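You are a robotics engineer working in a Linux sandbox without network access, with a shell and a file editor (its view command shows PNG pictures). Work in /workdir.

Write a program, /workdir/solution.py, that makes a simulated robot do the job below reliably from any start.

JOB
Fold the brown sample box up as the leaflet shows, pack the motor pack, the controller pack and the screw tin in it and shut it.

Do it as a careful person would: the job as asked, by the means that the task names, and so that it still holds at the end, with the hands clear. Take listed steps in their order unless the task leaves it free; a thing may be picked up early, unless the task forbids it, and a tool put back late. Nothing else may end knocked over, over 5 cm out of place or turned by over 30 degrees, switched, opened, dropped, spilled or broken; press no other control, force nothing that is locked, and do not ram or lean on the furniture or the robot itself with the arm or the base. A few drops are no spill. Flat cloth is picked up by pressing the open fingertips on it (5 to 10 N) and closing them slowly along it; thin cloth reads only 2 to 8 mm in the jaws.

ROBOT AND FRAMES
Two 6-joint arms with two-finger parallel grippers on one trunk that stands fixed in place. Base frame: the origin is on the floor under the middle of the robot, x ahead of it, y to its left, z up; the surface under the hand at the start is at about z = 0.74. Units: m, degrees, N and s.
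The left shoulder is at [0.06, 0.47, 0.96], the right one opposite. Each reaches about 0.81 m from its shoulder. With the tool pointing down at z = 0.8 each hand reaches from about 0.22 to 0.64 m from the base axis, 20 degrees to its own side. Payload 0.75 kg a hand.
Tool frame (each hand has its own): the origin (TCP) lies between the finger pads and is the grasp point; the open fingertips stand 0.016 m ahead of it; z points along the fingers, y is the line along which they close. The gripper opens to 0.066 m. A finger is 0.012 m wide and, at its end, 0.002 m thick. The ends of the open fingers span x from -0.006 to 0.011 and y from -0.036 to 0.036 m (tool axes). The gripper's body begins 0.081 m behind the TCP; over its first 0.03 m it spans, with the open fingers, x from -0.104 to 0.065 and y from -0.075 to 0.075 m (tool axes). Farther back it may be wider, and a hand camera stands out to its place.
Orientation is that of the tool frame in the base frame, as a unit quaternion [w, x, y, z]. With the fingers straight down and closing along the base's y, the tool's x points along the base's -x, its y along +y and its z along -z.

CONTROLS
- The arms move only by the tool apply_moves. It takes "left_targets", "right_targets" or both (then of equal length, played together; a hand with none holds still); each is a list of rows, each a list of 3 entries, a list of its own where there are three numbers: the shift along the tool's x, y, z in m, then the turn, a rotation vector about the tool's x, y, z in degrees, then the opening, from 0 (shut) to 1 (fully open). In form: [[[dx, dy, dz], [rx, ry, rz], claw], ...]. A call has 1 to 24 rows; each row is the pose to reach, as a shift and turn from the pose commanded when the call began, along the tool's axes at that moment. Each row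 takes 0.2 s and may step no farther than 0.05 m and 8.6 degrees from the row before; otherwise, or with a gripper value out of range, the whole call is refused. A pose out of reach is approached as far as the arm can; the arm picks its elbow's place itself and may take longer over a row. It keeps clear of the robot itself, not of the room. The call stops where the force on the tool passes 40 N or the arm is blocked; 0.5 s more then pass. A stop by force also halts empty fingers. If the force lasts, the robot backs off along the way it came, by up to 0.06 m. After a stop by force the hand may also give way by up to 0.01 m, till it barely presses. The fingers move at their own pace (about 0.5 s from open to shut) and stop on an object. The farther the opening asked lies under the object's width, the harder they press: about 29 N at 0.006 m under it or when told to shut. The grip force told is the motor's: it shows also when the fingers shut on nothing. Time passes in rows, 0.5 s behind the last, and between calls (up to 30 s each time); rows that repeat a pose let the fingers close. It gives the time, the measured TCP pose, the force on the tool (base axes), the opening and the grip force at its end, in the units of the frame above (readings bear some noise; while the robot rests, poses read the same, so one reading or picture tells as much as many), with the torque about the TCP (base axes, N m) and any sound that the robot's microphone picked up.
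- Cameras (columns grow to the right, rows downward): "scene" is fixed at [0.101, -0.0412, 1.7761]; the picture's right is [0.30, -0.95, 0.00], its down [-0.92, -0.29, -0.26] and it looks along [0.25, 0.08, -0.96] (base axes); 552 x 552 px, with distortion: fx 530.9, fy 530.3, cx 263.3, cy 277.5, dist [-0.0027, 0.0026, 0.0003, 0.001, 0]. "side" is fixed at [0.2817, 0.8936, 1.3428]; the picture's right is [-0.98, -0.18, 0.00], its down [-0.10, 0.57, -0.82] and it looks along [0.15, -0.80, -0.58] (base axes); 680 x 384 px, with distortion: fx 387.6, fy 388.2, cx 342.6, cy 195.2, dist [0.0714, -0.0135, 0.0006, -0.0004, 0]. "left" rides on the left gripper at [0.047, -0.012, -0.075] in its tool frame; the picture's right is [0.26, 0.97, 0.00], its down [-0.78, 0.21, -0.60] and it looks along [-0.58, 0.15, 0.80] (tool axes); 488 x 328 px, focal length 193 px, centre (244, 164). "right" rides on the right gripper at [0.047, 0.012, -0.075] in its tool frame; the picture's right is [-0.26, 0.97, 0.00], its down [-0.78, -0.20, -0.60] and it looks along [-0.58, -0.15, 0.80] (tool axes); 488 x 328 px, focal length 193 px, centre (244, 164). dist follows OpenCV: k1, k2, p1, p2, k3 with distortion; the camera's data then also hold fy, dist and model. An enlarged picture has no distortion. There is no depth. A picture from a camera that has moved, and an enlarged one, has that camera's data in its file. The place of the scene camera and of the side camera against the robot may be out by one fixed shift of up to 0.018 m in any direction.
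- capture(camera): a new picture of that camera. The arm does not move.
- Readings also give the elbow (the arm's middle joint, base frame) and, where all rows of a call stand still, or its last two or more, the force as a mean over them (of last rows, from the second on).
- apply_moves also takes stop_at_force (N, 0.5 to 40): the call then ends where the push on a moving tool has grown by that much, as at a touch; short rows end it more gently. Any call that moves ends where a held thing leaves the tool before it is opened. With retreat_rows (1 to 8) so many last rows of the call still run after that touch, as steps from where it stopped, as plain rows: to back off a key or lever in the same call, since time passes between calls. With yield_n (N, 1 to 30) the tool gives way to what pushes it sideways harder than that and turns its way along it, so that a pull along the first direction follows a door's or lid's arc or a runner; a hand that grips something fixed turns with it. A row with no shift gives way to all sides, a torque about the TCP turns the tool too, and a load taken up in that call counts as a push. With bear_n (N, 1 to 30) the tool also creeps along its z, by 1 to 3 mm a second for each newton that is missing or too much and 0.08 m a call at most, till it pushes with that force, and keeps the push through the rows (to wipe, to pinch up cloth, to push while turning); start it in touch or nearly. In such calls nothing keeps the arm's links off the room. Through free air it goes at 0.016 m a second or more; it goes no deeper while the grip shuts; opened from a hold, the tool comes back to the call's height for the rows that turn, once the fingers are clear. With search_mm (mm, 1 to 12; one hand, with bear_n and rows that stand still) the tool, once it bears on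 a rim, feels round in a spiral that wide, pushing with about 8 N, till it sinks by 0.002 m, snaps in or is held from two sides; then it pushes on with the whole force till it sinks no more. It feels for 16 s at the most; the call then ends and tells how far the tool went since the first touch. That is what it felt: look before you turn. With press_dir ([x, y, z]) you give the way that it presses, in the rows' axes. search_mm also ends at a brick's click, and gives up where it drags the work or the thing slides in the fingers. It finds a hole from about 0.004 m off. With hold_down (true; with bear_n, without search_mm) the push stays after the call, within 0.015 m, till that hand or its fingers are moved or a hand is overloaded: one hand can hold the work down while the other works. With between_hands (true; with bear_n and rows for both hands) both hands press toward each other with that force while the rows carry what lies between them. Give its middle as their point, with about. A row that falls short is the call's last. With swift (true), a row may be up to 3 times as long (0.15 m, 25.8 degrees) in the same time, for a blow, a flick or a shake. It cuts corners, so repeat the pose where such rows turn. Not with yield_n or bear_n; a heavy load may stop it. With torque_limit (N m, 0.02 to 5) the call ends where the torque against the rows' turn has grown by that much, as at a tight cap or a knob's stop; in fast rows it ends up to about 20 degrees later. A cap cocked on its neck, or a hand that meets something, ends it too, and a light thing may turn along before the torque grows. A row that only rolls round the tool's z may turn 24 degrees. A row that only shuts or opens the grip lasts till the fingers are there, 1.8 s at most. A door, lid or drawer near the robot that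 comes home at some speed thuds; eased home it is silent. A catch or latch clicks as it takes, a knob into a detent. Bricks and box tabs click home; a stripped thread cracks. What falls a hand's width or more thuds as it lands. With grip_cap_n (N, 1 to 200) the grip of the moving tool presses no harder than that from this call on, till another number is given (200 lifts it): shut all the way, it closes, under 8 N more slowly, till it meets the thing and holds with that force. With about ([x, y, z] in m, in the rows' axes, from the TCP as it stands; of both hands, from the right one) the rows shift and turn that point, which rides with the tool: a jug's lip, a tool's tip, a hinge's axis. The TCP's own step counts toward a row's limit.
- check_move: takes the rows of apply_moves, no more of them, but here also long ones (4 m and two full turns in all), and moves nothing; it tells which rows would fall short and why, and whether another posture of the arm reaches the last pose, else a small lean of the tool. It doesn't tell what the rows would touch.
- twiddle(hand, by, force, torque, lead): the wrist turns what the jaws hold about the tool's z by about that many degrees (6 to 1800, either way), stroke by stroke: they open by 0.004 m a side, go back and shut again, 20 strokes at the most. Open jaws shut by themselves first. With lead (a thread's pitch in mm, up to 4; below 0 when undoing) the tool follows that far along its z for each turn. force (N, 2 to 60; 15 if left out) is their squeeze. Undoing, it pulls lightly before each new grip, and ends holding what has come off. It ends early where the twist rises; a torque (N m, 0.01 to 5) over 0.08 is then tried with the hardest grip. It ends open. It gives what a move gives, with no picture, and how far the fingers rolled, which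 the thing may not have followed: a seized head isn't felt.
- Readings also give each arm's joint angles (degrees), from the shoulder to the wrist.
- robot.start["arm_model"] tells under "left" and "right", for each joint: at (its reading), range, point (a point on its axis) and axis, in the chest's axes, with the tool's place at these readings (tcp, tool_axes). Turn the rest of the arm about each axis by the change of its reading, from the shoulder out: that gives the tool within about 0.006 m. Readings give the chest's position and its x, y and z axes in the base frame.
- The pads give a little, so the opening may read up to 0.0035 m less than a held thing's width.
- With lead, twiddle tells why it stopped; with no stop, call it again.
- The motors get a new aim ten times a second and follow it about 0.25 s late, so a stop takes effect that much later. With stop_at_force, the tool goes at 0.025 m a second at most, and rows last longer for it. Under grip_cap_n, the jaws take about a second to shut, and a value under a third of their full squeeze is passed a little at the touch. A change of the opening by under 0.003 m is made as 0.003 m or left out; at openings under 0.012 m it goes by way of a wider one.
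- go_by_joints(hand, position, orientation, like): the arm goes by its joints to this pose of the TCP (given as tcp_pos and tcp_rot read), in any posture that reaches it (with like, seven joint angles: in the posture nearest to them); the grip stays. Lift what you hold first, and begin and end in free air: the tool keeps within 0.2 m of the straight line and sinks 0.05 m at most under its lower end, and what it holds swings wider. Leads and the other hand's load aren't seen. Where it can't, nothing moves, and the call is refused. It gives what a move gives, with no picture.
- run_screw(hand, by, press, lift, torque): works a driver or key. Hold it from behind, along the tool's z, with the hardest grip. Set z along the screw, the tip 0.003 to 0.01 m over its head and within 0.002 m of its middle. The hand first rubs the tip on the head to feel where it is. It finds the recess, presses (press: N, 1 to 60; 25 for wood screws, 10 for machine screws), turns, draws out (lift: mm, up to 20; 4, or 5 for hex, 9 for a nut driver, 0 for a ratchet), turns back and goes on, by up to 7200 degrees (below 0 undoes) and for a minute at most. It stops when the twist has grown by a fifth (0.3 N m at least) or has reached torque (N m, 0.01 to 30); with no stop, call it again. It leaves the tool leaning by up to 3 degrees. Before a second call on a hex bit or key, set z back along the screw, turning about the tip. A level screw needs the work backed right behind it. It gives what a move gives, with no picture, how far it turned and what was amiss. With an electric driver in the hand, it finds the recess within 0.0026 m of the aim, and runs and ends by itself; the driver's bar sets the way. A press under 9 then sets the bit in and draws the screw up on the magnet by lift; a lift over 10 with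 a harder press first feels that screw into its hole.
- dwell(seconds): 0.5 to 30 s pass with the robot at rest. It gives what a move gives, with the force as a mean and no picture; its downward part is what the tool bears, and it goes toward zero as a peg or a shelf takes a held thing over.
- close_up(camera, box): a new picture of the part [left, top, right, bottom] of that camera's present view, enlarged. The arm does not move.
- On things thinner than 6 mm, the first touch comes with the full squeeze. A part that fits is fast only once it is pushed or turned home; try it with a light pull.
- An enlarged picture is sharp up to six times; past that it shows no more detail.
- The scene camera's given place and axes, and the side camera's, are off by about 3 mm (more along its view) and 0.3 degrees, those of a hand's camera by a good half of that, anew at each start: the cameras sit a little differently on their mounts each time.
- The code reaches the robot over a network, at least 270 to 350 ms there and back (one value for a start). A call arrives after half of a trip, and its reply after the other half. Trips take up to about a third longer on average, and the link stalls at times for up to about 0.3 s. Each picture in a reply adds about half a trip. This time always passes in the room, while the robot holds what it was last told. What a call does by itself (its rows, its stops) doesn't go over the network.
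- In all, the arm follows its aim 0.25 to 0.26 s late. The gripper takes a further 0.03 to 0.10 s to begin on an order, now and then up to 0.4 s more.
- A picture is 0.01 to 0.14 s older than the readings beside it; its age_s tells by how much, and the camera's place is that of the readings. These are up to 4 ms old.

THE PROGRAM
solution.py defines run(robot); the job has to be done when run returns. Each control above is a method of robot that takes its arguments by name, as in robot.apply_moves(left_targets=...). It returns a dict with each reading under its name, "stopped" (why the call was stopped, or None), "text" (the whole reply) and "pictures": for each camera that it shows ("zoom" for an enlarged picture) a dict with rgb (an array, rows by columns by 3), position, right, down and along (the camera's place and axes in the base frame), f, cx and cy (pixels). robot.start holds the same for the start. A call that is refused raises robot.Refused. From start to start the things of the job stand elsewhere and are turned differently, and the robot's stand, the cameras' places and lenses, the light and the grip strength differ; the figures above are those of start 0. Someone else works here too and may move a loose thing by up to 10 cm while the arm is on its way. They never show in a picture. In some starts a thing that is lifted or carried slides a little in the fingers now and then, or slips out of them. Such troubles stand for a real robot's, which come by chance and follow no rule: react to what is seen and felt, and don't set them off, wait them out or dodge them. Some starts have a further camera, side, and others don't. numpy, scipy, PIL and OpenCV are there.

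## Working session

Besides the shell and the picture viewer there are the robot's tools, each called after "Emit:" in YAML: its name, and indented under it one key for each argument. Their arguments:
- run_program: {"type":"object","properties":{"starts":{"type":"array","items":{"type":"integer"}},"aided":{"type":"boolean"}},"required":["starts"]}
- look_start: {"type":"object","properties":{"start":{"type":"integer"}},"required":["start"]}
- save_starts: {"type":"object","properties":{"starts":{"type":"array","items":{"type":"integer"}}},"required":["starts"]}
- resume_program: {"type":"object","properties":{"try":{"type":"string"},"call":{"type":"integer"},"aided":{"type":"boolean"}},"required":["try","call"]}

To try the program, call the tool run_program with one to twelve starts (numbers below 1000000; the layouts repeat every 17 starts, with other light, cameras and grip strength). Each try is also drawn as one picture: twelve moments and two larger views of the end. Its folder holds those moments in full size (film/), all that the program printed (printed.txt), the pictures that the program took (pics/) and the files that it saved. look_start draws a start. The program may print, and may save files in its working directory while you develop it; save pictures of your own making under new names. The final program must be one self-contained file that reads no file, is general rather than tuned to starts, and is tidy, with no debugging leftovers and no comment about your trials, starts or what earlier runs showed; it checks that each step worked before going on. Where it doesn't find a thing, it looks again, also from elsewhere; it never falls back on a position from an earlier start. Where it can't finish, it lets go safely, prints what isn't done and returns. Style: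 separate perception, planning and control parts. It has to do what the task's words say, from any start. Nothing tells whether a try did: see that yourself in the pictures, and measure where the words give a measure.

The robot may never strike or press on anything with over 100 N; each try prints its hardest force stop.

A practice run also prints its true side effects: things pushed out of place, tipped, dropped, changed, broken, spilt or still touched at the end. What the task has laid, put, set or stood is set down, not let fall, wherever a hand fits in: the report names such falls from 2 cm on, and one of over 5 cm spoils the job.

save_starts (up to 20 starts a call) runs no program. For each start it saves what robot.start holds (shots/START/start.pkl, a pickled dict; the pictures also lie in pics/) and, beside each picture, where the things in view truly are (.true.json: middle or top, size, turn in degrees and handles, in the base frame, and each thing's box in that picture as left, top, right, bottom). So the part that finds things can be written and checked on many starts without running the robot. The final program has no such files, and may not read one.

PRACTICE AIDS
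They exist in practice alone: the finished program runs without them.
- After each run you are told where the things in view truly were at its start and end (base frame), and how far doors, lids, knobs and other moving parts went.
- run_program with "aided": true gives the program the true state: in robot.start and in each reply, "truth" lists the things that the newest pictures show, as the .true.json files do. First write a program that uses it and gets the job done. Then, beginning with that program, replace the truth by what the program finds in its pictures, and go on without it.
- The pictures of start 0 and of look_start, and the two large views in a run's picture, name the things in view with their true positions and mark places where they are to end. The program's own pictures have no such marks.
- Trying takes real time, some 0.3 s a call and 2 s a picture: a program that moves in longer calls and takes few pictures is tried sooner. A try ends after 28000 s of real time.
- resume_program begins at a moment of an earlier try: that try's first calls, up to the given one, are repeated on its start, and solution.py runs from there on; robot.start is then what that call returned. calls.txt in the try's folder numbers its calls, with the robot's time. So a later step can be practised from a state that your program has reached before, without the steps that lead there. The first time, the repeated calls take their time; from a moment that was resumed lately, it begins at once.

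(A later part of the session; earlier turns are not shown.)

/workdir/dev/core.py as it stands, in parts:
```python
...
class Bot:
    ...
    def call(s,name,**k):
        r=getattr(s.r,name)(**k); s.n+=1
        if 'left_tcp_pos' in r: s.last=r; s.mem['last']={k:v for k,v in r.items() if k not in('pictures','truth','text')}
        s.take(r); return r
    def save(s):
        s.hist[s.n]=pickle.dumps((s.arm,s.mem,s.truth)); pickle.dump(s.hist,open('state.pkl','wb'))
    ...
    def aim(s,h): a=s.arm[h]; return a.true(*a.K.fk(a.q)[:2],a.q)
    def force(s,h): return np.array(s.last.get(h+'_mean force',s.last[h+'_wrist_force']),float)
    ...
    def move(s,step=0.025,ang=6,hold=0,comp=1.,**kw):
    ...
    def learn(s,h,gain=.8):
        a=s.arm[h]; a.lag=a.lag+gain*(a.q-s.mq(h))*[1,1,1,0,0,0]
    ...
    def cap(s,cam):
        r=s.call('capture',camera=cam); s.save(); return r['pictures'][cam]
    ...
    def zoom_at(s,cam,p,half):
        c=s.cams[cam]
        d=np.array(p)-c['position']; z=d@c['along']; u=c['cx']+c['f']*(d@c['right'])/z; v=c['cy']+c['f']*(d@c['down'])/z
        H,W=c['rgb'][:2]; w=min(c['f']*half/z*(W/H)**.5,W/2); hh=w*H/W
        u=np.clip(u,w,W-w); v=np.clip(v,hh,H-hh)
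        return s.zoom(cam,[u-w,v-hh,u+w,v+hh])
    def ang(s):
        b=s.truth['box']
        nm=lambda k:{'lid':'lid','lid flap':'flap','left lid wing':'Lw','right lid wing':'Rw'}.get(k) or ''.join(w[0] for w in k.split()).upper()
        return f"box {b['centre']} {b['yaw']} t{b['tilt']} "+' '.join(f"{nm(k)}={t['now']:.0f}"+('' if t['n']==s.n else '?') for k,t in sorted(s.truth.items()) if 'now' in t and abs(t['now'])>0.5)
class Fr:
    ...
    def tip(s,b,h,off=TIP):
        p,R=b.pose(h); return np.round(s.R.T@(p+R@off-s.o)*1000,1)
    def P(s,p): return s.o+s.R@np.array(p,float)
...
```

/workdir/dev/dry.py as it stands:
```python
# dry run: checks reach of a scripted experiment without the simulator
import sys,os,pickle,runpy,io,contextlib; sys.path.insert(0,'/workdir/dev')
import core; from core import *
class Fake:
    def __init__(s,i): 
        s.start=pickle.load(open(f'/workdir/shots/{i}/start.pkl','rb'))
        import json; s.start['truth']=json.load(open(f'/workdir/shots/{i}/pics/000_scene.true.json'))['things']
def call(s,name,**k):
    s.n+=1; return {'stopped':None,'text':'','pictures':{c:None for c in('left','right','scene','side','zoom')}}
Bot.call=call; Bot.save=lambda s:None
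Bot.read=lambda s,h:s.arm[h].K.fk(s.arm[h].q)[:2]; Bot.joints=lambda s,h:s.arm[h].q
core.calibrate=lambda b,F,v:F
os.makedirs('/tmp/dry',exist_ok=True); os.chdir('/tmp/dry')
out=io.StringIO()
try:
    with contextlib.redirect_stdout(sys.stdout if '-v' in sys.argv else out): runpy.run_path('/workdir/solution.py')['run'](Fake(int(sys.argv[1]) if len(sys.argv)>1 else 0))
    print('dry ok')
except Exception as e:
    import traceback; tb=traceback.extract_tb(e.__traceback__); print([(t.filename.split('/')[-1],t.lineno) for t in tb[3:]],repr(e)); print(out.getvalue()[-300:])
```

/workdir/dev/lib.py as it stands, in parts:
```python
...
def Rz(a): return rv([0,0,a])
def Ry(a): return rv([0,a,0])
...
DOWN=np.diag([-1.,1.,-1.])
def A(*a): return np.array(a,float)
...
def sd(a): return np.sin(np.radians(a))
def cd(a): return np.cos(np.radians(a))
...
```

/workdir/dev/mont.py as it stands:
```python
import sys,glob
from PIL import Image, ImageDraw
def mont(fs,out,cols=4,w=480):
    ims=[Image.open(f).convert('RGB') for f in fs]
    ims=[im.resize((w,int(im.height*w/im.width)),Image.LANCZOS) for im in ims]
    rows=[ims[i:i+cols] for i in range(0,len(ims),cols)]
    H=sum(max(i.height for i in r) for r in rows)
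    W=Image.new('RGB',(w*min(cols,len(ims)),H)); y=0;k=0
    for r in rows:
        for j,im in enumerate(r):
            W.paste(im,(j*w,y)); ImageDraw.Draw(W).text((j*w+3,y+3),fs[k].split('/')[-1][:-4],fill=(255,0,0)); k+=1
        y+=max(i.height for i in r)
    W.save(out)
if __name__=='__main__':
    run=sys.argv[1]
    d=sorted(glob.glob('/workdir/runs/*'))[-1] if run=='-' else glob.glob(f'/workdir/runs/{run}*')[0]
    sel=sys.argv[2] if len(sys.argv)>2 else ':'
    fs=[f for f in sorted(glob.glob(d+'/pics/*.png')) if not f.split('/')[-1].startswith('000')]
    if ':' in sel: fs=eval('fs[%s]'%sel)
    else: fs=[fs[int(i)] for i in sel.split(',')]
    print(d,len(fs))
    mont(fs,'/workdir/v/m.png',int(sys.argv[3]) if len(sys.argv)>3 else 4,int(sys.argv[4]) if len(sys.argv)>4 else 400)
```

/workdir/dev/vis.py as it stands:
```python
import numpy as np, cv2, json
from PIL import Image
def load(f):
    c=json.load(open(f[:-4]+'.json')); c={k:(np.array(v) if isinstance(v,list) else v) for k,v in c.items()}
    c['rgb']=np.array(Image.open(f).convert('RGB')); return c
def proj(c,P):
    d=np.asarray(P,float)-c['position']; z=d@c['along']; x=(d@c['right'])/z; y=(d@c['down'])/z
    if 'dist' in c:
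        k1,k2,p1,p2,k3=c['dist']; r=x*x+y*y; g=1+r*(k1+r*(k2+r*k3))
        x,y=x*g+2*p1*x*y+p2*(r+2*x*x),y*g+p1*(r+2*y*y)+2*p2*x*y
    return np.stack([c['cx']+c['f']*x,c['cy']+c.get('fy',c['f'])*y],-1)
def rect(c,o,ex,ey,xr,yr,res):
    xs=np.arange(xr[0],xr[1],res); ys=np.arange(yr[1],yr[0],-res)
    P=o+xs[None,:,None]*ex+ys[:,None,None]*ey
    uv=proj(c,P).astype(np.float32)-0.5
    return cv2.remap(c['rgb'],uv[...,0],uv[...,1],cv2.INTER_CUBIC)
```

Emit:
resume_program:
  try: "008_start0"
  call: 31
  aided: true

```text
start 0: the program ran to its end; ended at 115 s after 23 calls; force stops 0; side effects: none; picture: runs/016_start0/film.png
truly, at the start (base frame, m): brown sample box middle [0.382, 0.159, 0.741], turned 25.0 degrees; motor pack middle [0.466, -0.169, 0.751], turned -46.0 degrees; brown sample box inside top [0.381, 0.16, 0.743], turned 25.0 degrees; controller pack middle [0.306, -0.26, 0.75], turned -6.0 degrees; screw tin middle [0.634, -0.077, 0.75], turned 50.0 degrees; brown sample box left front ear middle [0.32, 0.017, 0.741], turned to -0.0 degrees (shut 90.0, open 0.0); brown sample box left side middle [0.276, 0.11, 0.741], turned to 0.0 degrees (shut 90.0, open 0.0); brown sample box front wall middle [0.424, 0.067, 0.741], turned to -0.0 degrees (shut 90.0, open 0.0); brown sample box wall top middle [0.436, 0.041, 0.741], turned to -0.0 degrees (shut 90.0, open 0.0); brown sample box inner wall middle [0.448, 0.016, 0.741], turned to -0.0 degrees (shut 90.0, open 0.0); brown sample box left back ear middle [0.234, 0.201, 0.741], turned to 0.0 degrees (shut 90.0, open 0.0); brown sample box back wall middle [0.339, 0.25, 0.741], turned to -0.0 degrees (shut 90.0, open 0.0); brown sample box right front ear middle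 [0.53, 0.114, 0.741], turned to -0.0 degrees (shut 90.0, open 0.0); brown sample box right side middle [0.487, 0.207, 0.741], turned to 0.0 degrees (shut 90.0, open 0.0); brown sample box right back ear middle [0.445, 0.299, 0.741], turned to 0.0 degrees (shut 90.0, open 0.0); brown sample box left lid wing middle [0.202, 0.296, 0.741], turned to 0.0 degrees (shut 90.0, open 0.0)
truly, at the end (base frame, m): brown sample box middle [0.378, 0.16, 0.742], turned 26.0 degrees; motor pack middle [0.466, -0.169, 0.751], turned -46.0 degrees; brown sample box inside top [0.377, 0.161, 0.743], turned 26.0 degrees; controller pack middle [0.306, -0.26, 0.75], turned -6.0 degrees; screw tin middle [0.634, -0.077, 0.75], turned 50.0 degrees; brown sample box right side middle [0.48, 0.209, 0.753], turned to 26.6 degrees (shut 90.0, open 0.0); brown sample box right back ear middle [0.437, 0.299, 0.752], turned to 0.0 degrees (shut 90.0, open 0.0); brown sample box right front ear middle [0.524, 0.116, 0.752], turned to 0.0 degrees (shut 90.0, open 0.0); brown sample box back wall middle [0.334, 0.251, 0.742], turned to 0.0 degrees (shut 90.0, open 0.0); brown sample box front wall middle [0.421, 0.068, 0.742], turned to 0.1 degrees (shut 90.0, open 0.0); brown sample box wall top middle [0.434, 0.043, 0.742], turned to -0.0 degrees (shut 90.0, open 0.0); brown sample box right lid wing middle [0.387, 0.386, 0.742], turned to 0.0 degrees (shut 90.0, open 0.0); brown sample box inner wall middle [0.445, 0.018, 0.742], turned to -0.0 degrees (shut 90.0, open 0.0); brown sample box lid middle [0.293, 0.338, 0.742], turned to -0.0 degrees (shut 90.0, open 0.0); brown sample box left side middle [0.273, 0.109, 0.742], turned to 0.0 degrees (shut 90.0, open 0.0); brown sample box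 left back ear middle [0.23, 0.2, 0.742], turned to 0.0 degrees (shut 90.0, open 0.0)
truly, parts that move: brown sample box left front ear turns from 90 (shut) to 0 (open) degrees: -0 at the start, -0 to -0 on the way, -0 at the end; brown sample box left side turns from 90 (shut) to 0 (open) degrees: 0 at the start, 0 to 0 on the way, 0 at the end; brown sample box front wall turns from 90 (shut) to 0 (open) degrees: -0 at the start, -0 to 0.1 on the way, 0.1 at the end; brown sample box wall top turns from 90 (shut) to 0 (open) degrees: -0 at the start, -0 to -0 on the way, -0 at the end; brown sample box inner wall turns from 90 (shut) to 0 (open) degrees: -0 at the start, -0 to -0 on the way, -0 at the end; brown sample box left back ear turns from 90 (shut) to 0 (open) degrees: 0 at the start, 0 to 0 on the way, 0 at the end; brown sample box back wall turns from 90 (shut) to 0 (open) degrees: -0 at the start, -0 to -0 on the way, 0 at the end; brown sample box right front ear turns from 90 (shut) to 0 (open) degrees: -0 at the start, -0 to -0 on the way, 0 at the end
34 down A [78.2 20.   3.3] B [144.7  19.5   0.4] 0.0655 0.1 [ 1.84 -0.21 30.03] box [0.382, 0.159, 0.741] 25.0 t0 
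35 shut A [78.6 20.3  3.4] B [140.9  20.4   0.6] 0.0614 6.4 [ 6.02 -2.36 16.64] box [0.382, 0.159, 0.741] 25.0 t0 
36 6 A [78.4 20.6  3.3] B [140.7  20.7   5.6] 0.0614 5.8 [ 7.3 -4.  15.1] box [0.382, 0.159, 0.741] 25.0 t0 RS=6
37 12 A [78.3 21.   3.4] B [139.9  21.3  10.7] 0.0611 5.3 [ 6.7 -3.7 15.9] box [0.382, 0.159, 0.741] 25.0 t0 RS=12
40 15 A [77.9 21.3  3.2] B [138.8  21.7  12.9] 0.0607 7.5 [ 6.2 -3.5 16.8] box [0.382, 0.159, 0.741] 25.0 t0 RS=15
43 17 A [77.7 21.7  3.2] B [138.4  22.1  14.5] 0.0607 7.2 [ 6.  -3.2 16.4] box [0.381, 0.159, 0.741] 25.0 t0 RS=16
44 20 A [77.6 21.7  3.4] B [137.3  22.1  17.1] 0.0603 6.9 [ 6.9 -4.1 15.6] box [0.381, 0.159, 0.741] 25.0 t0 RS=20
45 28 A [77.7 22.   3.3] B [134.3  22.5  23.8] 0.0592 8.0 [ 6.6 -4.8 16.1] box [0.381, 0.159, 0.741] 25.0 t0 RS=28
46 35 A [77.4 22.3  3.1] B [131.2  22.7  28.7] 0.0585 5.9 [ 5.3 -2.9 17.6] box [0.381, 0.159, 0.741] 25.0 t0 RS=35
47 42 A [79.  23.3  3.1] B [127.8  23.1  32.9] 0.0562 6.6 [ 4.9 -2.9 21.7] box [0.381, 0.159, 0.741] 25.0 t0 RS=41
48 49 A [79.9 23.6  3.2] B [123.9  23.4  36.9] 0.0544 6.1 [ 3.4 -1.5 25.9] box [0.381, 0.159, 0.741] 25.0 t0 RS=48
49 56 A [80.7 23.7  3.2] B [120.   23.5  40.2] 0.0529 5.3 [ 2.5 -0.3 26. ] box [0.381, 0.159, 0.741] 25.0 t0 RS=54
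52 open A [80.  23.8  3.3] B [127.8  23.9  48.9] 0.0651 0.2 [ 1.23 -0.42  6.26] box [0.38, 0.159, 0.741] 25.0 t0 RS=27
53 back A [72.2 22.8 49.6] B [120.7  22.4  95.8] 0.0659 0.1 [ 1.6 -0.9 -2.6] box [0.378, 0.16, 0.742] 26.0 t0 RS=27
54 10s A [71.6 22.2 51.3] B [120.   21.9  97.5] 0.0659 0.0 [ 1.27 -1.06 -2.37] box [0.378, 0.16, 0.742] 26.0 t0 RS=27
```

```bash
cd /workdir; python3 dev/mont.py - : 2 640
```

```text
/workdir/runs/016_start0 6
```

View /workdir/v/m.png

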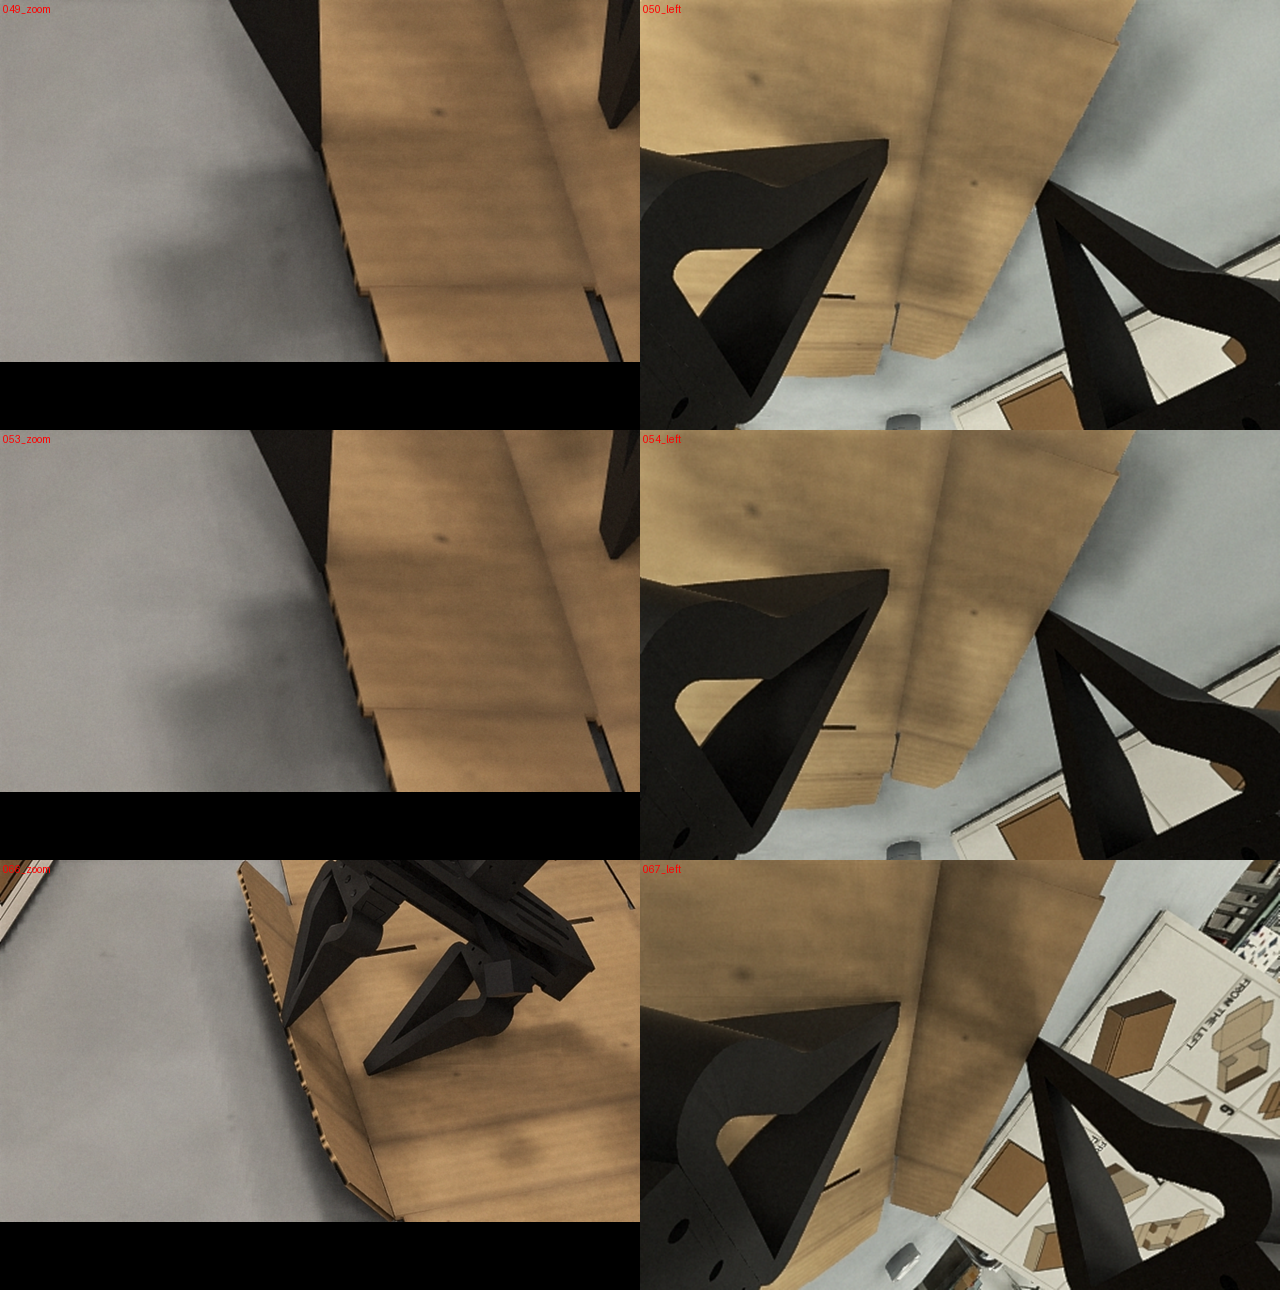

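```bash
cd /workdir; cat > solution.py <<'E'
import sys; sys.path.insert(0,'/workdir/dev')
from core import *
def run(robot):
    b=Bot(robot,('016_start0',54)); F=Fr((.378,.160),25.7); h='left'; Y=.02
    R=lambda phi:Ry(-phi)@DOWN@Rz(90)
    sg=1 if R(0)[0,1]>0 else -1
    def w(xa,z,phi,op,g=None,f=0):
        return F.w([xa,Y,z],R(phi),op/.066 if g is None else g/.066,A(.002,-sg*(op/2+.001),.016),F=[0,0,-f])
    O=lambda:b.last[h+'_opening']
    def st(t):
        op=O(); print(b.n,t,'A',F.tip(b,h,A(.002,-sg*(op/2+.001),.016)),'B',F.tip(b,h,A(.002,sg*op/2,.016)),op,b.last[h+'_grasp_force'],b.force(h),b.ang())
    xa=.078; f=15
    b.move(left=[w(xa,.05,0,.066),w(xa,.012,0,.066)]); b.learn(h)
    b.move(left=[w(xa,.003,0,.066),w(xa,.003,0,.066,f=f)],step=.003,hold=2); st('down')
    b.move(left=[w(xa,.003,0,.058,0,f=f)],hold=6,grip_cap_n=8); st('shut')
    for phi in(6,12,18,24,30,36,42,48):
        b.move(left=[w(xa,.003,phi,O(),0,f=f)],ang=1.5); st(phi)
    b.zoom_at('side',F.P([0.1,0,0.02]),.12); b.cap('left')
    b.move(left=[w(xa,.003,48,O(),0,f=0)],hold=1); st('unload')
    b.move(left=[w(xa,.005,48,.066,f=0)],hold=3); st('open')
    b.move(left=[w(xa-.02,.05,44,.066,f=0)],step=.01); st('back')
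E
python3 dev/dry.py 0
```

```text
[] KeyError(54)
```

Emit:
resume_program:
  try: "016_start0"
  call: 54
  aided: true

```text
start 0: the program crashed; ended at 115 s after 0 calls; force stops 0; side effects: none; picture: runs/017_start0/film.png
truly, at the start (base frame, m): brown sample box middle [0.382, 0.159, 0.741], turned 25.0 degrees; motor pack middle [0.466, -0.169, 0.751], turned -46.0 degrees; brown sample box inside top [0.381, 0.16, 0.743], turned 25.0 degrees; controller pack middle [0.306, -0.26, 0.75], turned -6.0 degrees; screw tin middle [0.634, -0.077, 0.75], turned 50.0 degrees; brown sample box left front ear middle [0.32, 0.017, 0.741], turned to -0.0 degrees (shut 90.0, open 0.0); brown sample box left side middle [0.276, 0.11, 0.741], turned to 0.0 degrees (shut 90.0, open 0.0); brown sample box front wall middle [0.424, 0.067, 0.741], turned to -0.0 degrees (shut 90.0, open 0.0); brown sample box wall top middle [0.436, 0.041, 0.741], turned to -0.0 degrees (shut 90.0, open 0.0); brown sample box inner wall middle [0.448, 0.016, 0.741], turned to -0.0 degrees (shut 90.0, open 0.0); brown sample box left back ear middle [0.234, 0.201, 0.741], turned to 0.0 degrees (shut 90.0, open 0.0); brown sample box back wall middle [0.339, 0.25, 0.741], turned to -0.0 degrees (shut 90.0, open 0.0); brown sample box right front ear middle [0.53, 0.114, 0.741], turned to -0.0 degrees (shut 90.0, open 0.0); brown sample box right side middle [0.487, 0.207, 0.741], turned to 0.0 degrees (shut 90.0, open 0.0); brown sample box right back ear middle [0.445, 0.299, 0.741], turned to 0.0 degrees (shut 90.0, open 0.0); brown sample box left lid wing middle [0.202, 0.296, 0.741], turned to 0.0 degrees (shut 90.0, open 0.0)
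truly, at the end (base frame, m): brown sample box middle [0.378, 0.16, 0.742], turned 26.0 degrees; motor pack middle [0.466, -0.169, 0.751], turned -46.0 degrees; brown sample box inside top [0.377, 0.161, 0.743], turned 26.0 degrees; controller pack middle [0.306, -0.26, 0.75], turned -6.0 degrees; screw tin middle [0.634, -0.077, 0.75], turned 50.0 degrees; brown sample box right side middle [0.48, 0.209, 0.753], turned to 26.6 degrees (shut 90.0, open 0.0); brown sample box right back ear middle [0.437, 0.299, 0.752], turned to 0.0 degrees (shut 90.0, open 0.0); brown sample box right front ear middle [0.524, 0.116, 0.752], turned to 0.0 degrees (shut 90.0, open 0.0); brown sample box back wall middle [0.334, 0.251, 0.742], turned to 0.0 degrees (shut 90.0, open 0.0); brown sample box front wall middle [0.421, 0.068, 0.742], turned to 0.1 degrees (shut 90.0, open 0.0); brown sample box wall top middle [0.434, 0.043, 0.742], turned to -0.0 degrees (shut 90.0, open 0.0); brown sample box right lid wing middle [0.387, 0.386, 0.742], turned to 0.0 degrees (shut 90.0, open 0.0); brown sample box inner wall middle [0.445, 0.018, 0.742], turned to -0.0 degrees (shut 90.0, open 0.0); brown sample box lid middle [0.293, 0.338, 0.742], turned to -0.0 degrees (shut 90.0, open 0.0); brown sample box left side middle [0.273, 0.109, 0.742], turned to 0.0 degrees (shut 90.0, open 0.0); brown sample box left back ear middle [0.23, 0.2, 0.742], turned to 0.0 degrees (shut 90.0, open 0.0)
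truly, parts that move: brown sample box left front ear turns from 90 (shut) to 0 (open) degrees: -0 at the start, -0 to -0 on the way, -0 at the end; brown sample box left side turns from 90 (shut) to 0 (open) degrees: 0 at the start, 0 to 0 on the way, 0 at the end; brown sample box front wall turns from 90 (shut) to 0 (open) degrees: -0 at the start, -0 to 0.1 on the way, 0.1 at the end; brown sample box wall top turns from 90 (shut) to 0 (open) degrees: -0 at the start, -0 to -0 on the way, -0 at the end; brown sample box inner wall turns from 90 (shut) to 0 (open) degrees: -0 at the start, -0 to -0 on the way, -0 at the end; brown sample box left back ear turns from 90 (shut) to 0 (open) degrees: 0 at the start, 0 to 0 on the way, 0 at the end; brown sample box back wall turns from 90 (shut) to 0 (open) degrees: -0 at the start, -0 to -0 on the way, 0 at the end; brown sample box right front ear turns from 90 (shut) to 0 (open) degrees: -0 at the start, -0 to -0 on the way, 0 at the end
Traceback (most recent call last):
  File "solution.py", line 4, in run
    b=Bot(robot,('016_start0',54)); F=Fr((.378,.160),25.7); h='left'; Y=.02
  File "/workdir/dev/core.py", line 35, in __init__
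    s.arm,s.mem,s.truth=pickle.loads(st[resume[1]]); s.n=resume[1]
                                     ~~^^^^^^^^^^^
KeyError: 54
```

```bash
cd /workdir; sed -i "s/s.take(r); return r/s.take(r); s.save(); return r/" dev/core.py; sed -i "s/('016_start0',54)/('016_start0',53)/" solution.py; python3 dev/dry.py 0
```

```text
dry ok
```

Emit:
resume_program:
  try: "016_start0"
  call: 54
  aided: true

```text
start 0: the program ran to its end; ended at 144 s after 16 calls; force stops 0; side effects: none; picture: runs/018_start0/film.png
truly, at the start (base frame, m): brown sample box middle [0.382, 0.159, 0.741], turned 25.0 degrees; motor pack middle [0.466, -0.169, 0.751], turned -46.0 degrees; brown sample box inside top [0.381, 0.16, 0.743], turned 25.0 degrees; controller pack middle [0.306, -0.26, 0.75], turned -6.0 degrees; screw tin middle [0.634, -0.077, 0.75], turned 50.0 degrees; brown sample box left front ear middle [0.32, 0.017, 0.741], turned to -0.0 degrees (shut 90.0, open 0.0); brown sample box left side middle [0.276, 0.11, 0.741], turned to 0.0 degrees (shut 90.0, open 0.0); brown sample box front wall middle [0.424, 0.067, 0.741], turned to -0.0 degrees (shut 90.0, open 0.0); brown sample box wall top middle [0.436, 0.041, 0.741], turned to -0.0 degrees (shut 90.0, open 0.0); brown sample box inner wall middle [0.448, 0.016, 0.741], turned to -0.0 degrees (shut 90.0, open 0.0); brown sample box left back ear middle [0.234, 0.201, 0.741], turned to 0.0 degrees (shut 90.0, open 0.0); brown sample box back wall middle [0.339, 0.25, 0.741], turned to -0.0 degrees (shut 90.0, open 0.0); brown sample box right front ear middle [0.53, 0.114, 0.741], turned to -0.0 degrees (shut 90.0, open 0.0); brown sample box right side middle [0.487, 0.207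, 0.741], turned to 0.0 degrees (shut 90.0, open 0.0); brown sample box right back ear middle [0.445, 0.299, 0.741], turned to 0.0 degrees (shut 90.0, open 0.0); brown sample box left lid wing middle [0.202, 0.296, 0.741], turned to 0.0 degrees (shut 90.0, open 0.0)
truly, at the end (base frame, m): brown sample box middle [0.369, 0.154, 0.742], turned 26.0 degrees; motor pack middle [0.466, -0.169, 0.751], turned -46.0 degrees; brown sample box inside top [0.368, 0.156, 0.743], turned 26.0 degrees; controller pack middle [0.306, -0.26, 0.75], turned -6.0 degrees; screw tin middle [0.634, -0.077, 0.75], turned 50.0 degrees; brown sample box right side middle [0.468, 0.202, 0.758], turned to 41.8 degrees (shut 90.0, open 0.0); brown sample box right back ear middle [0.424, 0.293, 0.758], turned to 0.0 degrees (shut 90.0, open 0.0); brown sample box right front ear middle [0.512, 0.109, 0.758], turned to -0.0 degrees (shut 90.0, open 0.0); brown sample box back wall middle [0.325, 0.246, 0.742], turned to 0.0 degrees (shut 90.0, open 0.0); brown sample box front wall middle [0.413, 0.063, 0.742], turned to 0.1 degrees (shut 90.0, open 0.0); brown sample box wall top middle [0.425, 0.038, 0.742], turned to -0.0 degrees (shut 90.0, open 0.0); brown sample box right lid wing middle [0.378, 0.381, 0.742], turned to 0.0 degrees (shut 90.0, open 0.0); brown sample box inner wall middle [0.437, 0.013, 0.742], turned to -0.0 degrees (shut 90.0, open 0.0); brown sample box left side middle [0.264, 0.104, 0.742], turned to 0.0 degrees (shut 90.0, open 0.0); brown sample box lid middle [0.284, 0.332, 0.742], turned to -0.0 degrees (shut 90.0, open 0.0); brown sample box left back ear middle [0.221, 0.195, 0.742], turned to 0.0 degrees (shut 90.0, open 0.0)
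truly, parts that move: brown sample box left front ear turns from 90 (shut) to 0 (open) degrees: -0 at the start, -0 to -0 on the way, -0 at the end; brown sample box left side turns from 90 (shut) to 0 (open) degrees: 0 at the start, 0 to 0 on the way, 0 at the end; brown sample box front wall turns from 90 (shut) to 0 (open) degrees: -0 at the start, -0 to 0.1 on the way, 0.1 at the end; brown sample box wall top turns from 90 (shut) to 0 (open) degrees: -0 at the start, -0 to -0 on the way, -0 at the end; brown sample box inner wall turns from 90 (shut) to 0 (open) degrees: -0 at the start, -0 to -0 on the way, -0 at the end; brown sample box left back ear turns from 90 (shut) to 0 (open) degrees: 0 at the start, 0 to 0 on the way, 0 at the end; brown sample box back wall turns from 90 (shut) to 0 (open) degrees: -0 at the start, -0 to -0 on the way, 0 at the end; brown sample box right front ear turns from 90 (shut) to 0 (open) degrees: -0 at the start, -0 to -0 on the way, -0 at the end
55 down A [77.7 21.9  3.5] B [144.6  22.    3.2] 0.0659 0.5 [-3.24  2.29 22.86] box [0.378, 0.159, 0.741] 26.0 t0 RS=27
56 shut A [78.  22.3  3.4] B [134.5  22.4   3.3] 0.0555 8.6 [ 1.53  0.11 13.79] box [0.378, 0.159, 0.741] 26.0 t0 RS=27
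57 6 A [77.8 22.   3.4] B [133.3  22.1   9.1] 0.0548 5.3 [ 3.2 -1.3 13.1] box [0.378, 0.159, 0.741] 26.0 t0 RS=35
58 12 A [77.7 22.1  3.2] B [130.9  22.3  14.3] 0.0533 5.2 [ 1.8 -0.7 12.8] box [0.378, 0.159, 0.741] 26.0 t0 RS=43
59 18 A [80.7 22.6  3.3] B [127.9  22.7  18.4] 0.0485 4.5 [ 3.  -1.3 11.5] box [0.377, 0.159, 0.741] 26.0 t0 RS=49
60 24 A [83.9 23.7  3.7] B [122.   24.1  20.5] 0.0407 5.7 [ 4.1 -0.6  6.9] box [0.371, 0.157, 0.741] 26.0 t0 RS=51
61 30 A [84.1 24.2  3.3] B [119.8  24.7  24.1] 0.0403 6.0 [ 1.2  1.8 21.5] box [0.371, 0.157, 0.741] 26.0 t0 RS=57
62 36 A [83.9 24.2  3.2] B [117.2  24.5  27.6] 0.0403 5.8 [ 1.1  1.5 23. ] box [0.371, 0.157, 0.741] 26.0 t0 RS=64
63 42 A [83.7 24.2  3.3] B [114.4  24.6  31. ] 0.0403 4.9 [ 0.   2.5 21.2] box [0.371, 0.157, 0.741] 26.0 t0 RS=70
64 48 A [83.6 24.3  3.6] B [110.8  24.6  33.8] 0.0396 7.8 [ 1.1  1.9 21.9] box [0.371, 0.157, 0.741] 26.0 t0 RS=76
67 unload A [83.5 24.3  4.8] B [110.1  24.7  34.6] 0.0389 5.5 [-1.8  3.9  7.3] box [0.371, 0.157, 0.741] 26.0 t0 RS=77
68 open A [78.5 19.6  5.9] B [123.4  19.3  55.5] 0.0659 0.1 [-0.33  0.22 -2.12] box [0.369, 0.154, 0.742] 26.0 t0 RS=42
69 back A [57.4 18.5 50.1] B [105.5  18.5  96.6] 0.0659 0.1 [ 1.4 -2.3 -3. ] box [0.369, 0.154, 0.742] 26.0 t0 RS=42
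```

```bash
cd /workdir; cat > /tmp/a.py <<'E'
import sys; sys.path.insert(0,'/workdir/dev')
from mont import mont
fs=[]
for i in (16,12,9): fs+=[f'shots/{i}/pics/000_side.png',f'shots/{i}/pics/000_scene.png',f'shots/{i}/pics/000_left.png']
mont(fs,'v/m.png',3,560)
E
python3 /tmp/a.py
```

```text
(no output)
```

View /workdir/v/m.png

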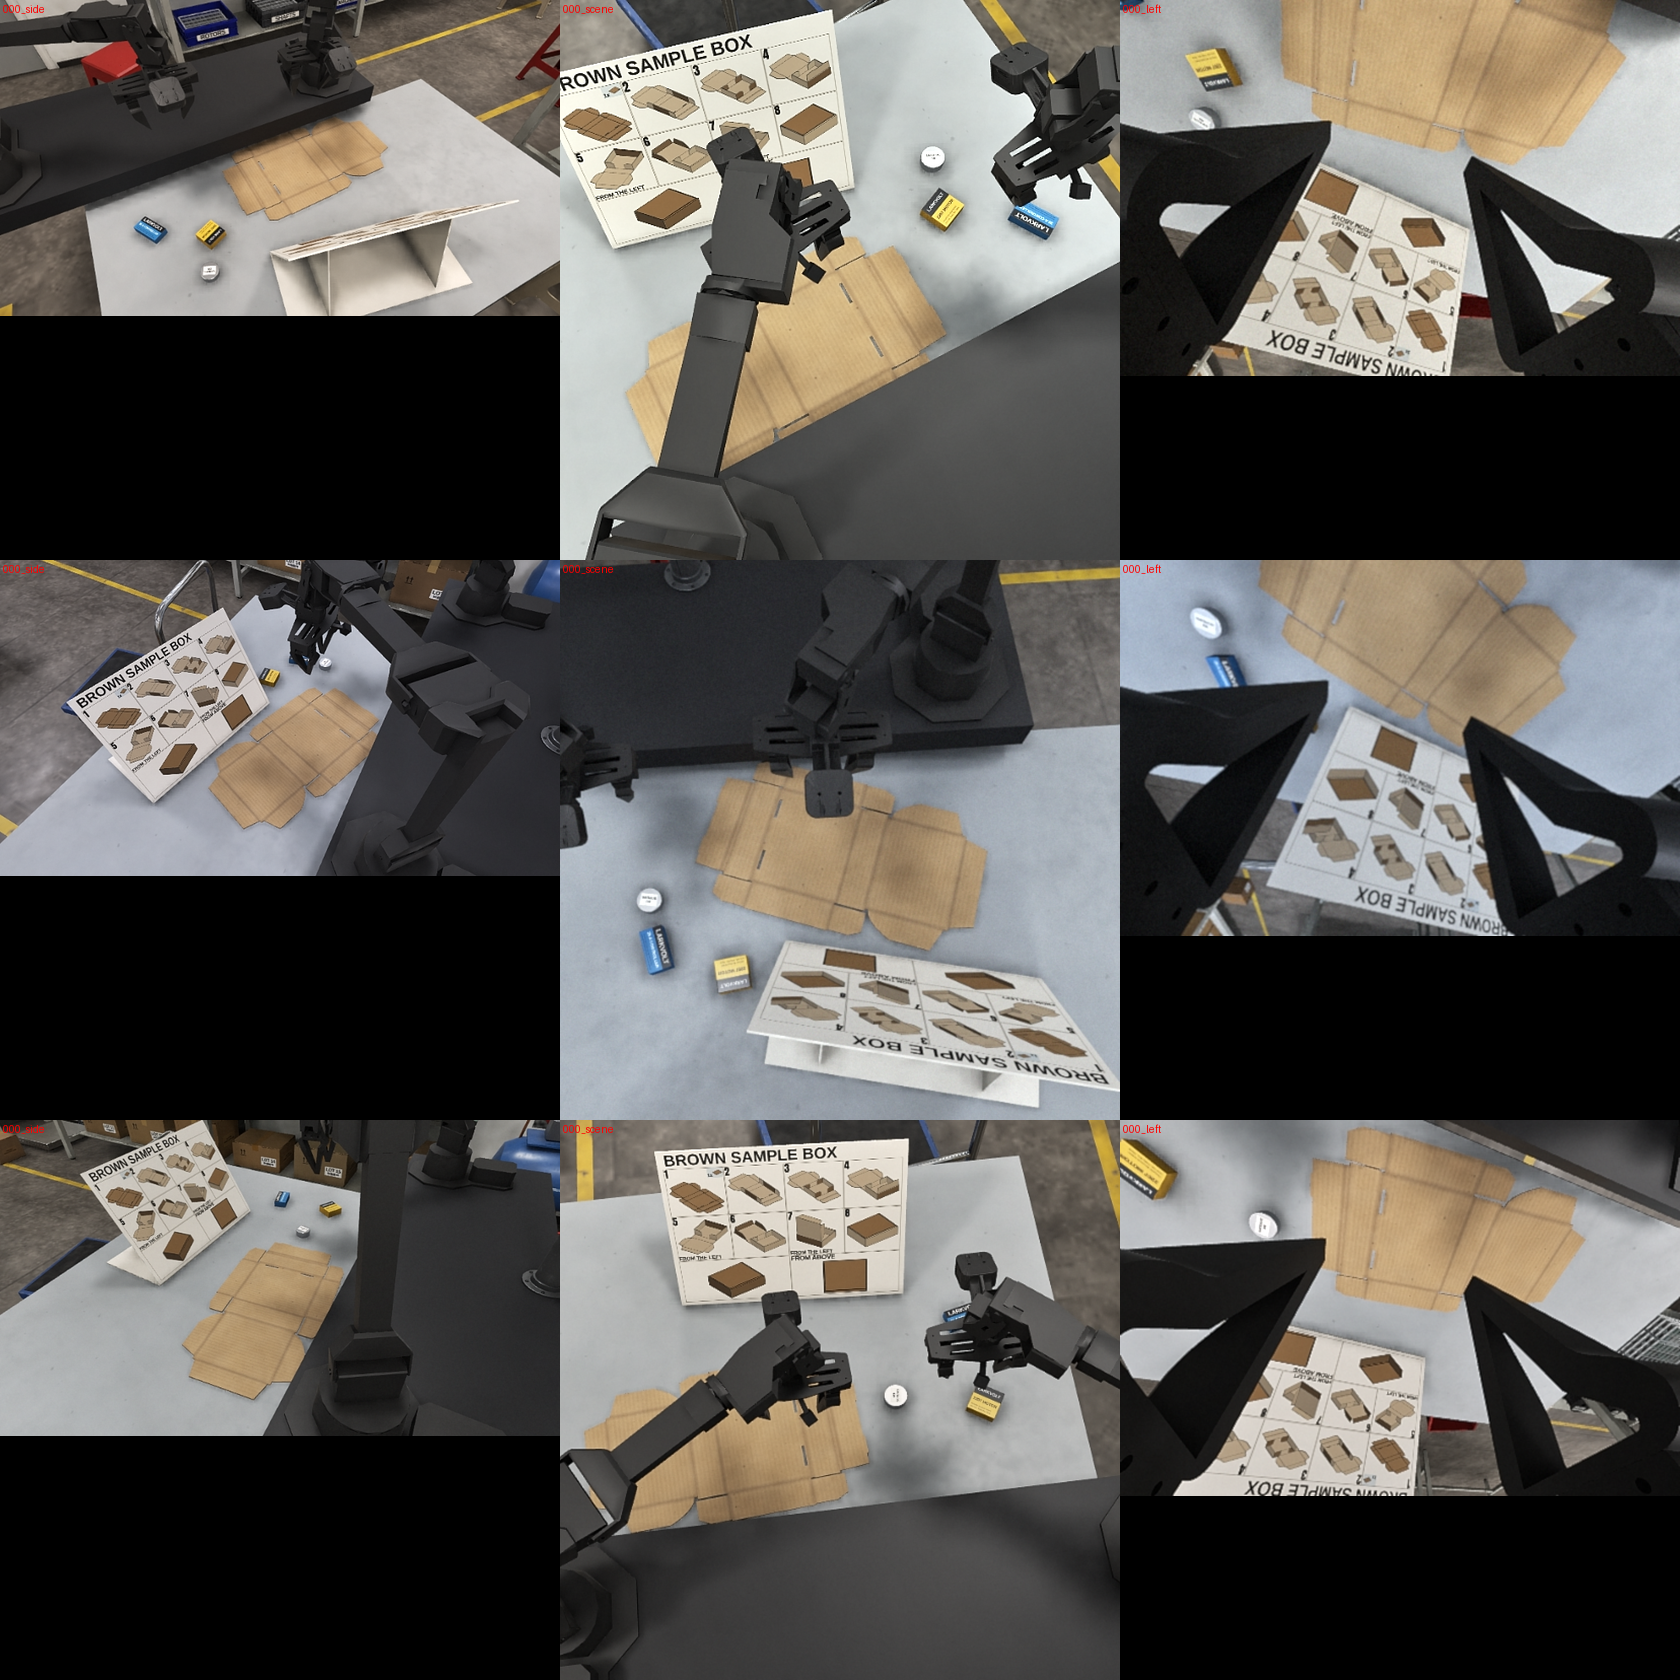

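```bash
cd /workdir; cat > /tmp/a.py <<'E'
import sys; sys.path.insert(0,'/workdir/dev')
from vis import *
import cv2
def ray(c,u,v):
    x=(u-c['cx'])/c['f']; y=(v-c['cy'])/c.get('fy',c['f'])
    d=c['along']+x*c['right']+y*c['down']; return c['position'],d/np.linalg.norm(d)
def R(f,u,v):
    c=load(f); s=c['rgb'].shape[1]/560; return ray(c,u*s,v*s)
def tri(rs):
    M=sum(np.eye(3)-np.outer(d,d) for p,d in rs); return np.linalg.solve(M,sum((np.eye(3)-np.outer(d,d))@p for p,d in rs))
print('top corner',tri([R('shots/12/pics/000_scene.png',472,167),R('shots/16/pics/000_side.png',373,85)]))
print('bot corner',tri([R('shots/12/pics/000_scene.png',465,183),R('shots/16/pics/000_side.png',372,101)]))
for f,u,v in(('shots/16/pics/000_scene.png',160,470),('shots/16/pics/000_scene.png',559,260),('shots/9/pics/000_scene.png',300,387),('shots/12/pics/000_scene.png',472,167)):
    p,d=R(f,u,v); print([(p+d*(z-p[2])/d[2]).round(3) for z in(.8,.82,.84)])
# top-down views of all starts
ims=[]
for i in range(17):
    c=load(f'shots/{i}/pics/000_scene.png'); im=rect(c,np.array([0,0,.74]),np.array([0,-1.,0]),np.array([1.,0,0]),(-.65,.55),(.05,.85),.003).copy()
    for x in(.2,.4,.6): cv2.line(im,(0,int((.85-x)/.003)),(400,int((.85-x)/.003)),(255,0,0),1)
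    for y in(-.4,-.2,0,.2,.4): cv2.line(im,(int((.65-y)/.003),0),(int((.65-y)/.003),300),(255,0,0) if y else (0,0,255),1)
    cv2.putText(im,str(i),(5,20),0,.7,(0,255,0),2); ims.append(im[:266,:400])
ims+=[0*ims[0]]*3
Image.fromarray(np.vstack([np.hstack(ims[i:i+4]) for i in range(0,20,4)])).save('v/m.png')
E
python3 /tmp/a.py
```

```text
top corner [0.20276711 0.56993327 0.88090005]
bot corner [0.19419631 0.58686037 0.80723446]
[array([0.191, 0.447, 0.8  ]), array([0.189, 0.444, 0.82 ]), array([0.187, 0.441, 0.84 ])]
[array([ 0.193, -0.249,  0.8  ]), array([ 0.191, -0.237,  0.82 ]), array([ 0.189, -0.225,  0.84 ])]
[array([0.191, 0.004, 0.8  ]), array([0.187, 0.005, 0.82 ]), array([0.183, 0.007, 0.84 ])]
[array([0.15 , 0.604, 0.8  ]), array([0.162, 0.595, 0.82 ]), array([0.173, 0.586, 0.84 ])]
```

View /workdir/v/m.png

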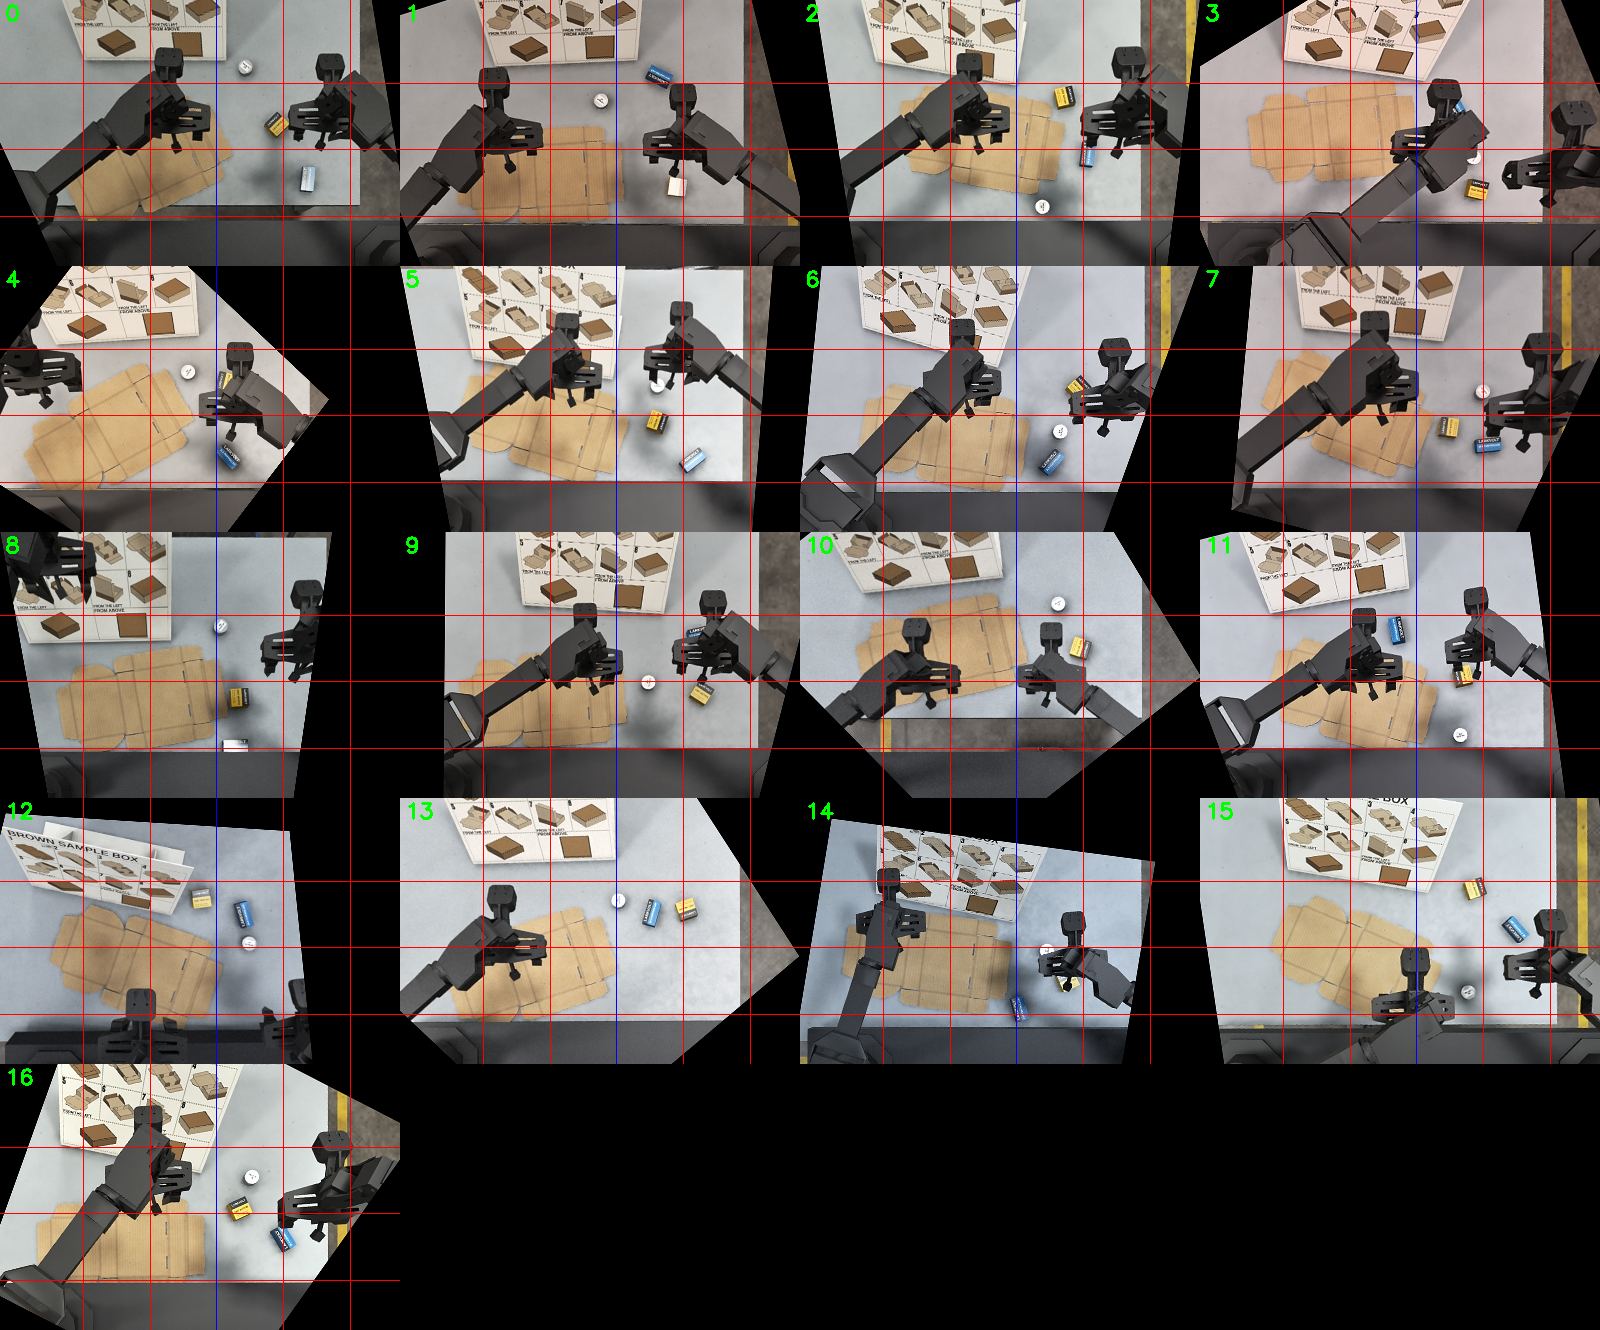

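```bash
cd /workdir; cat > solution.py <<'E'
import sys; sys.path.insert(0,'/workdir/dev')
from core import *
def gap(a,th,phi,L=.0493):
    A_=A(-a,.0015+.002*sd(phi)); y=A(cd(phi),sd(phi)); z=A(sd(phi),-cd(phi)); n=A(sd(th),-cd(th)); C=L*A(cd(th),sd(th))+.0015*n
    if th-phi<90 and (C-A_)@z<0: return (C-A_)@y
    return (.0015-n@A_)/(n@y)
def run(robot):
    b=Bot(robot,('018_start0',69)); F=Fr((.369,.154),26); h='left'; Y=.02
    R=lambda phi:Ry(-phi)@DOWN@Rz(90)
    sg=1 if R(0)[0,1]>0 else -1
    def w(xa,z,phi,op,g=None,f=0):
        return F.w([xa,Y,z+.002*sd(phi)],R(phi),op/.066 if g is None else g/.066,A(.002,-sg*(op/2),.016),F=[0,0,-f])
    O=lambda:b.last[h+'_opening']
    def st(t):
        op=O(); print(b.n,t,'A',F.tip(b,h,A(.002,-sg*(op/2),.016)),'B',F.tip(b,h,A(.002,sg*op/2,.016)),op,b.last[h+'_grasp_force'],b.force(h),b.ang())
    a=.022; xa=.0915-a; f=15
    b.move(left=[w(xa,.05,0,.066),w(xa,.012,0,.066)]); b.learn(h)
    b.move(left=[w(xa,.003,0,.066),w(xa,.003,0,.066,f=f)],step=.003,hold=2,grip_cap_n=15); st('down')
    op=.066
    for th,phi in((50,0),(60,0),(75,5),(90,20),(105,35),(120,45),(135,45),(150,47)):
        d=gap(a,th,phi); n=max(1,int((op-d)/.0031)); p0=np.degrees(np.arccos(-b.aim(h)[1][2,2])); wp=[]
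        for i in range(1,n+1): wp+=[w(xa,.003,p0+(phi-p0)*i/n,op+(d-op)*i/n,f=f)]*2
        b.move(left=wp,ang=3,hold=1); op=d; st((th,phi,round(d*1000)))
    b.zoom_at('side',F.P([0.08,0,0.02]),.12); b.cap('left')
    b.move(left=[w(xa,.003,47,op,f=0)],hold=1); st('unload')
    b.move(left=[w(xa,.005,47,op),w(xa,.005,20,.05)],ang=3,hold=3); st('open')
    b.move(left=[w(xa-.01,.07,10,.066,f=0)],step=.01); st('back')
E
python3 dev/dry.py 0
```

```text
dry ok
```

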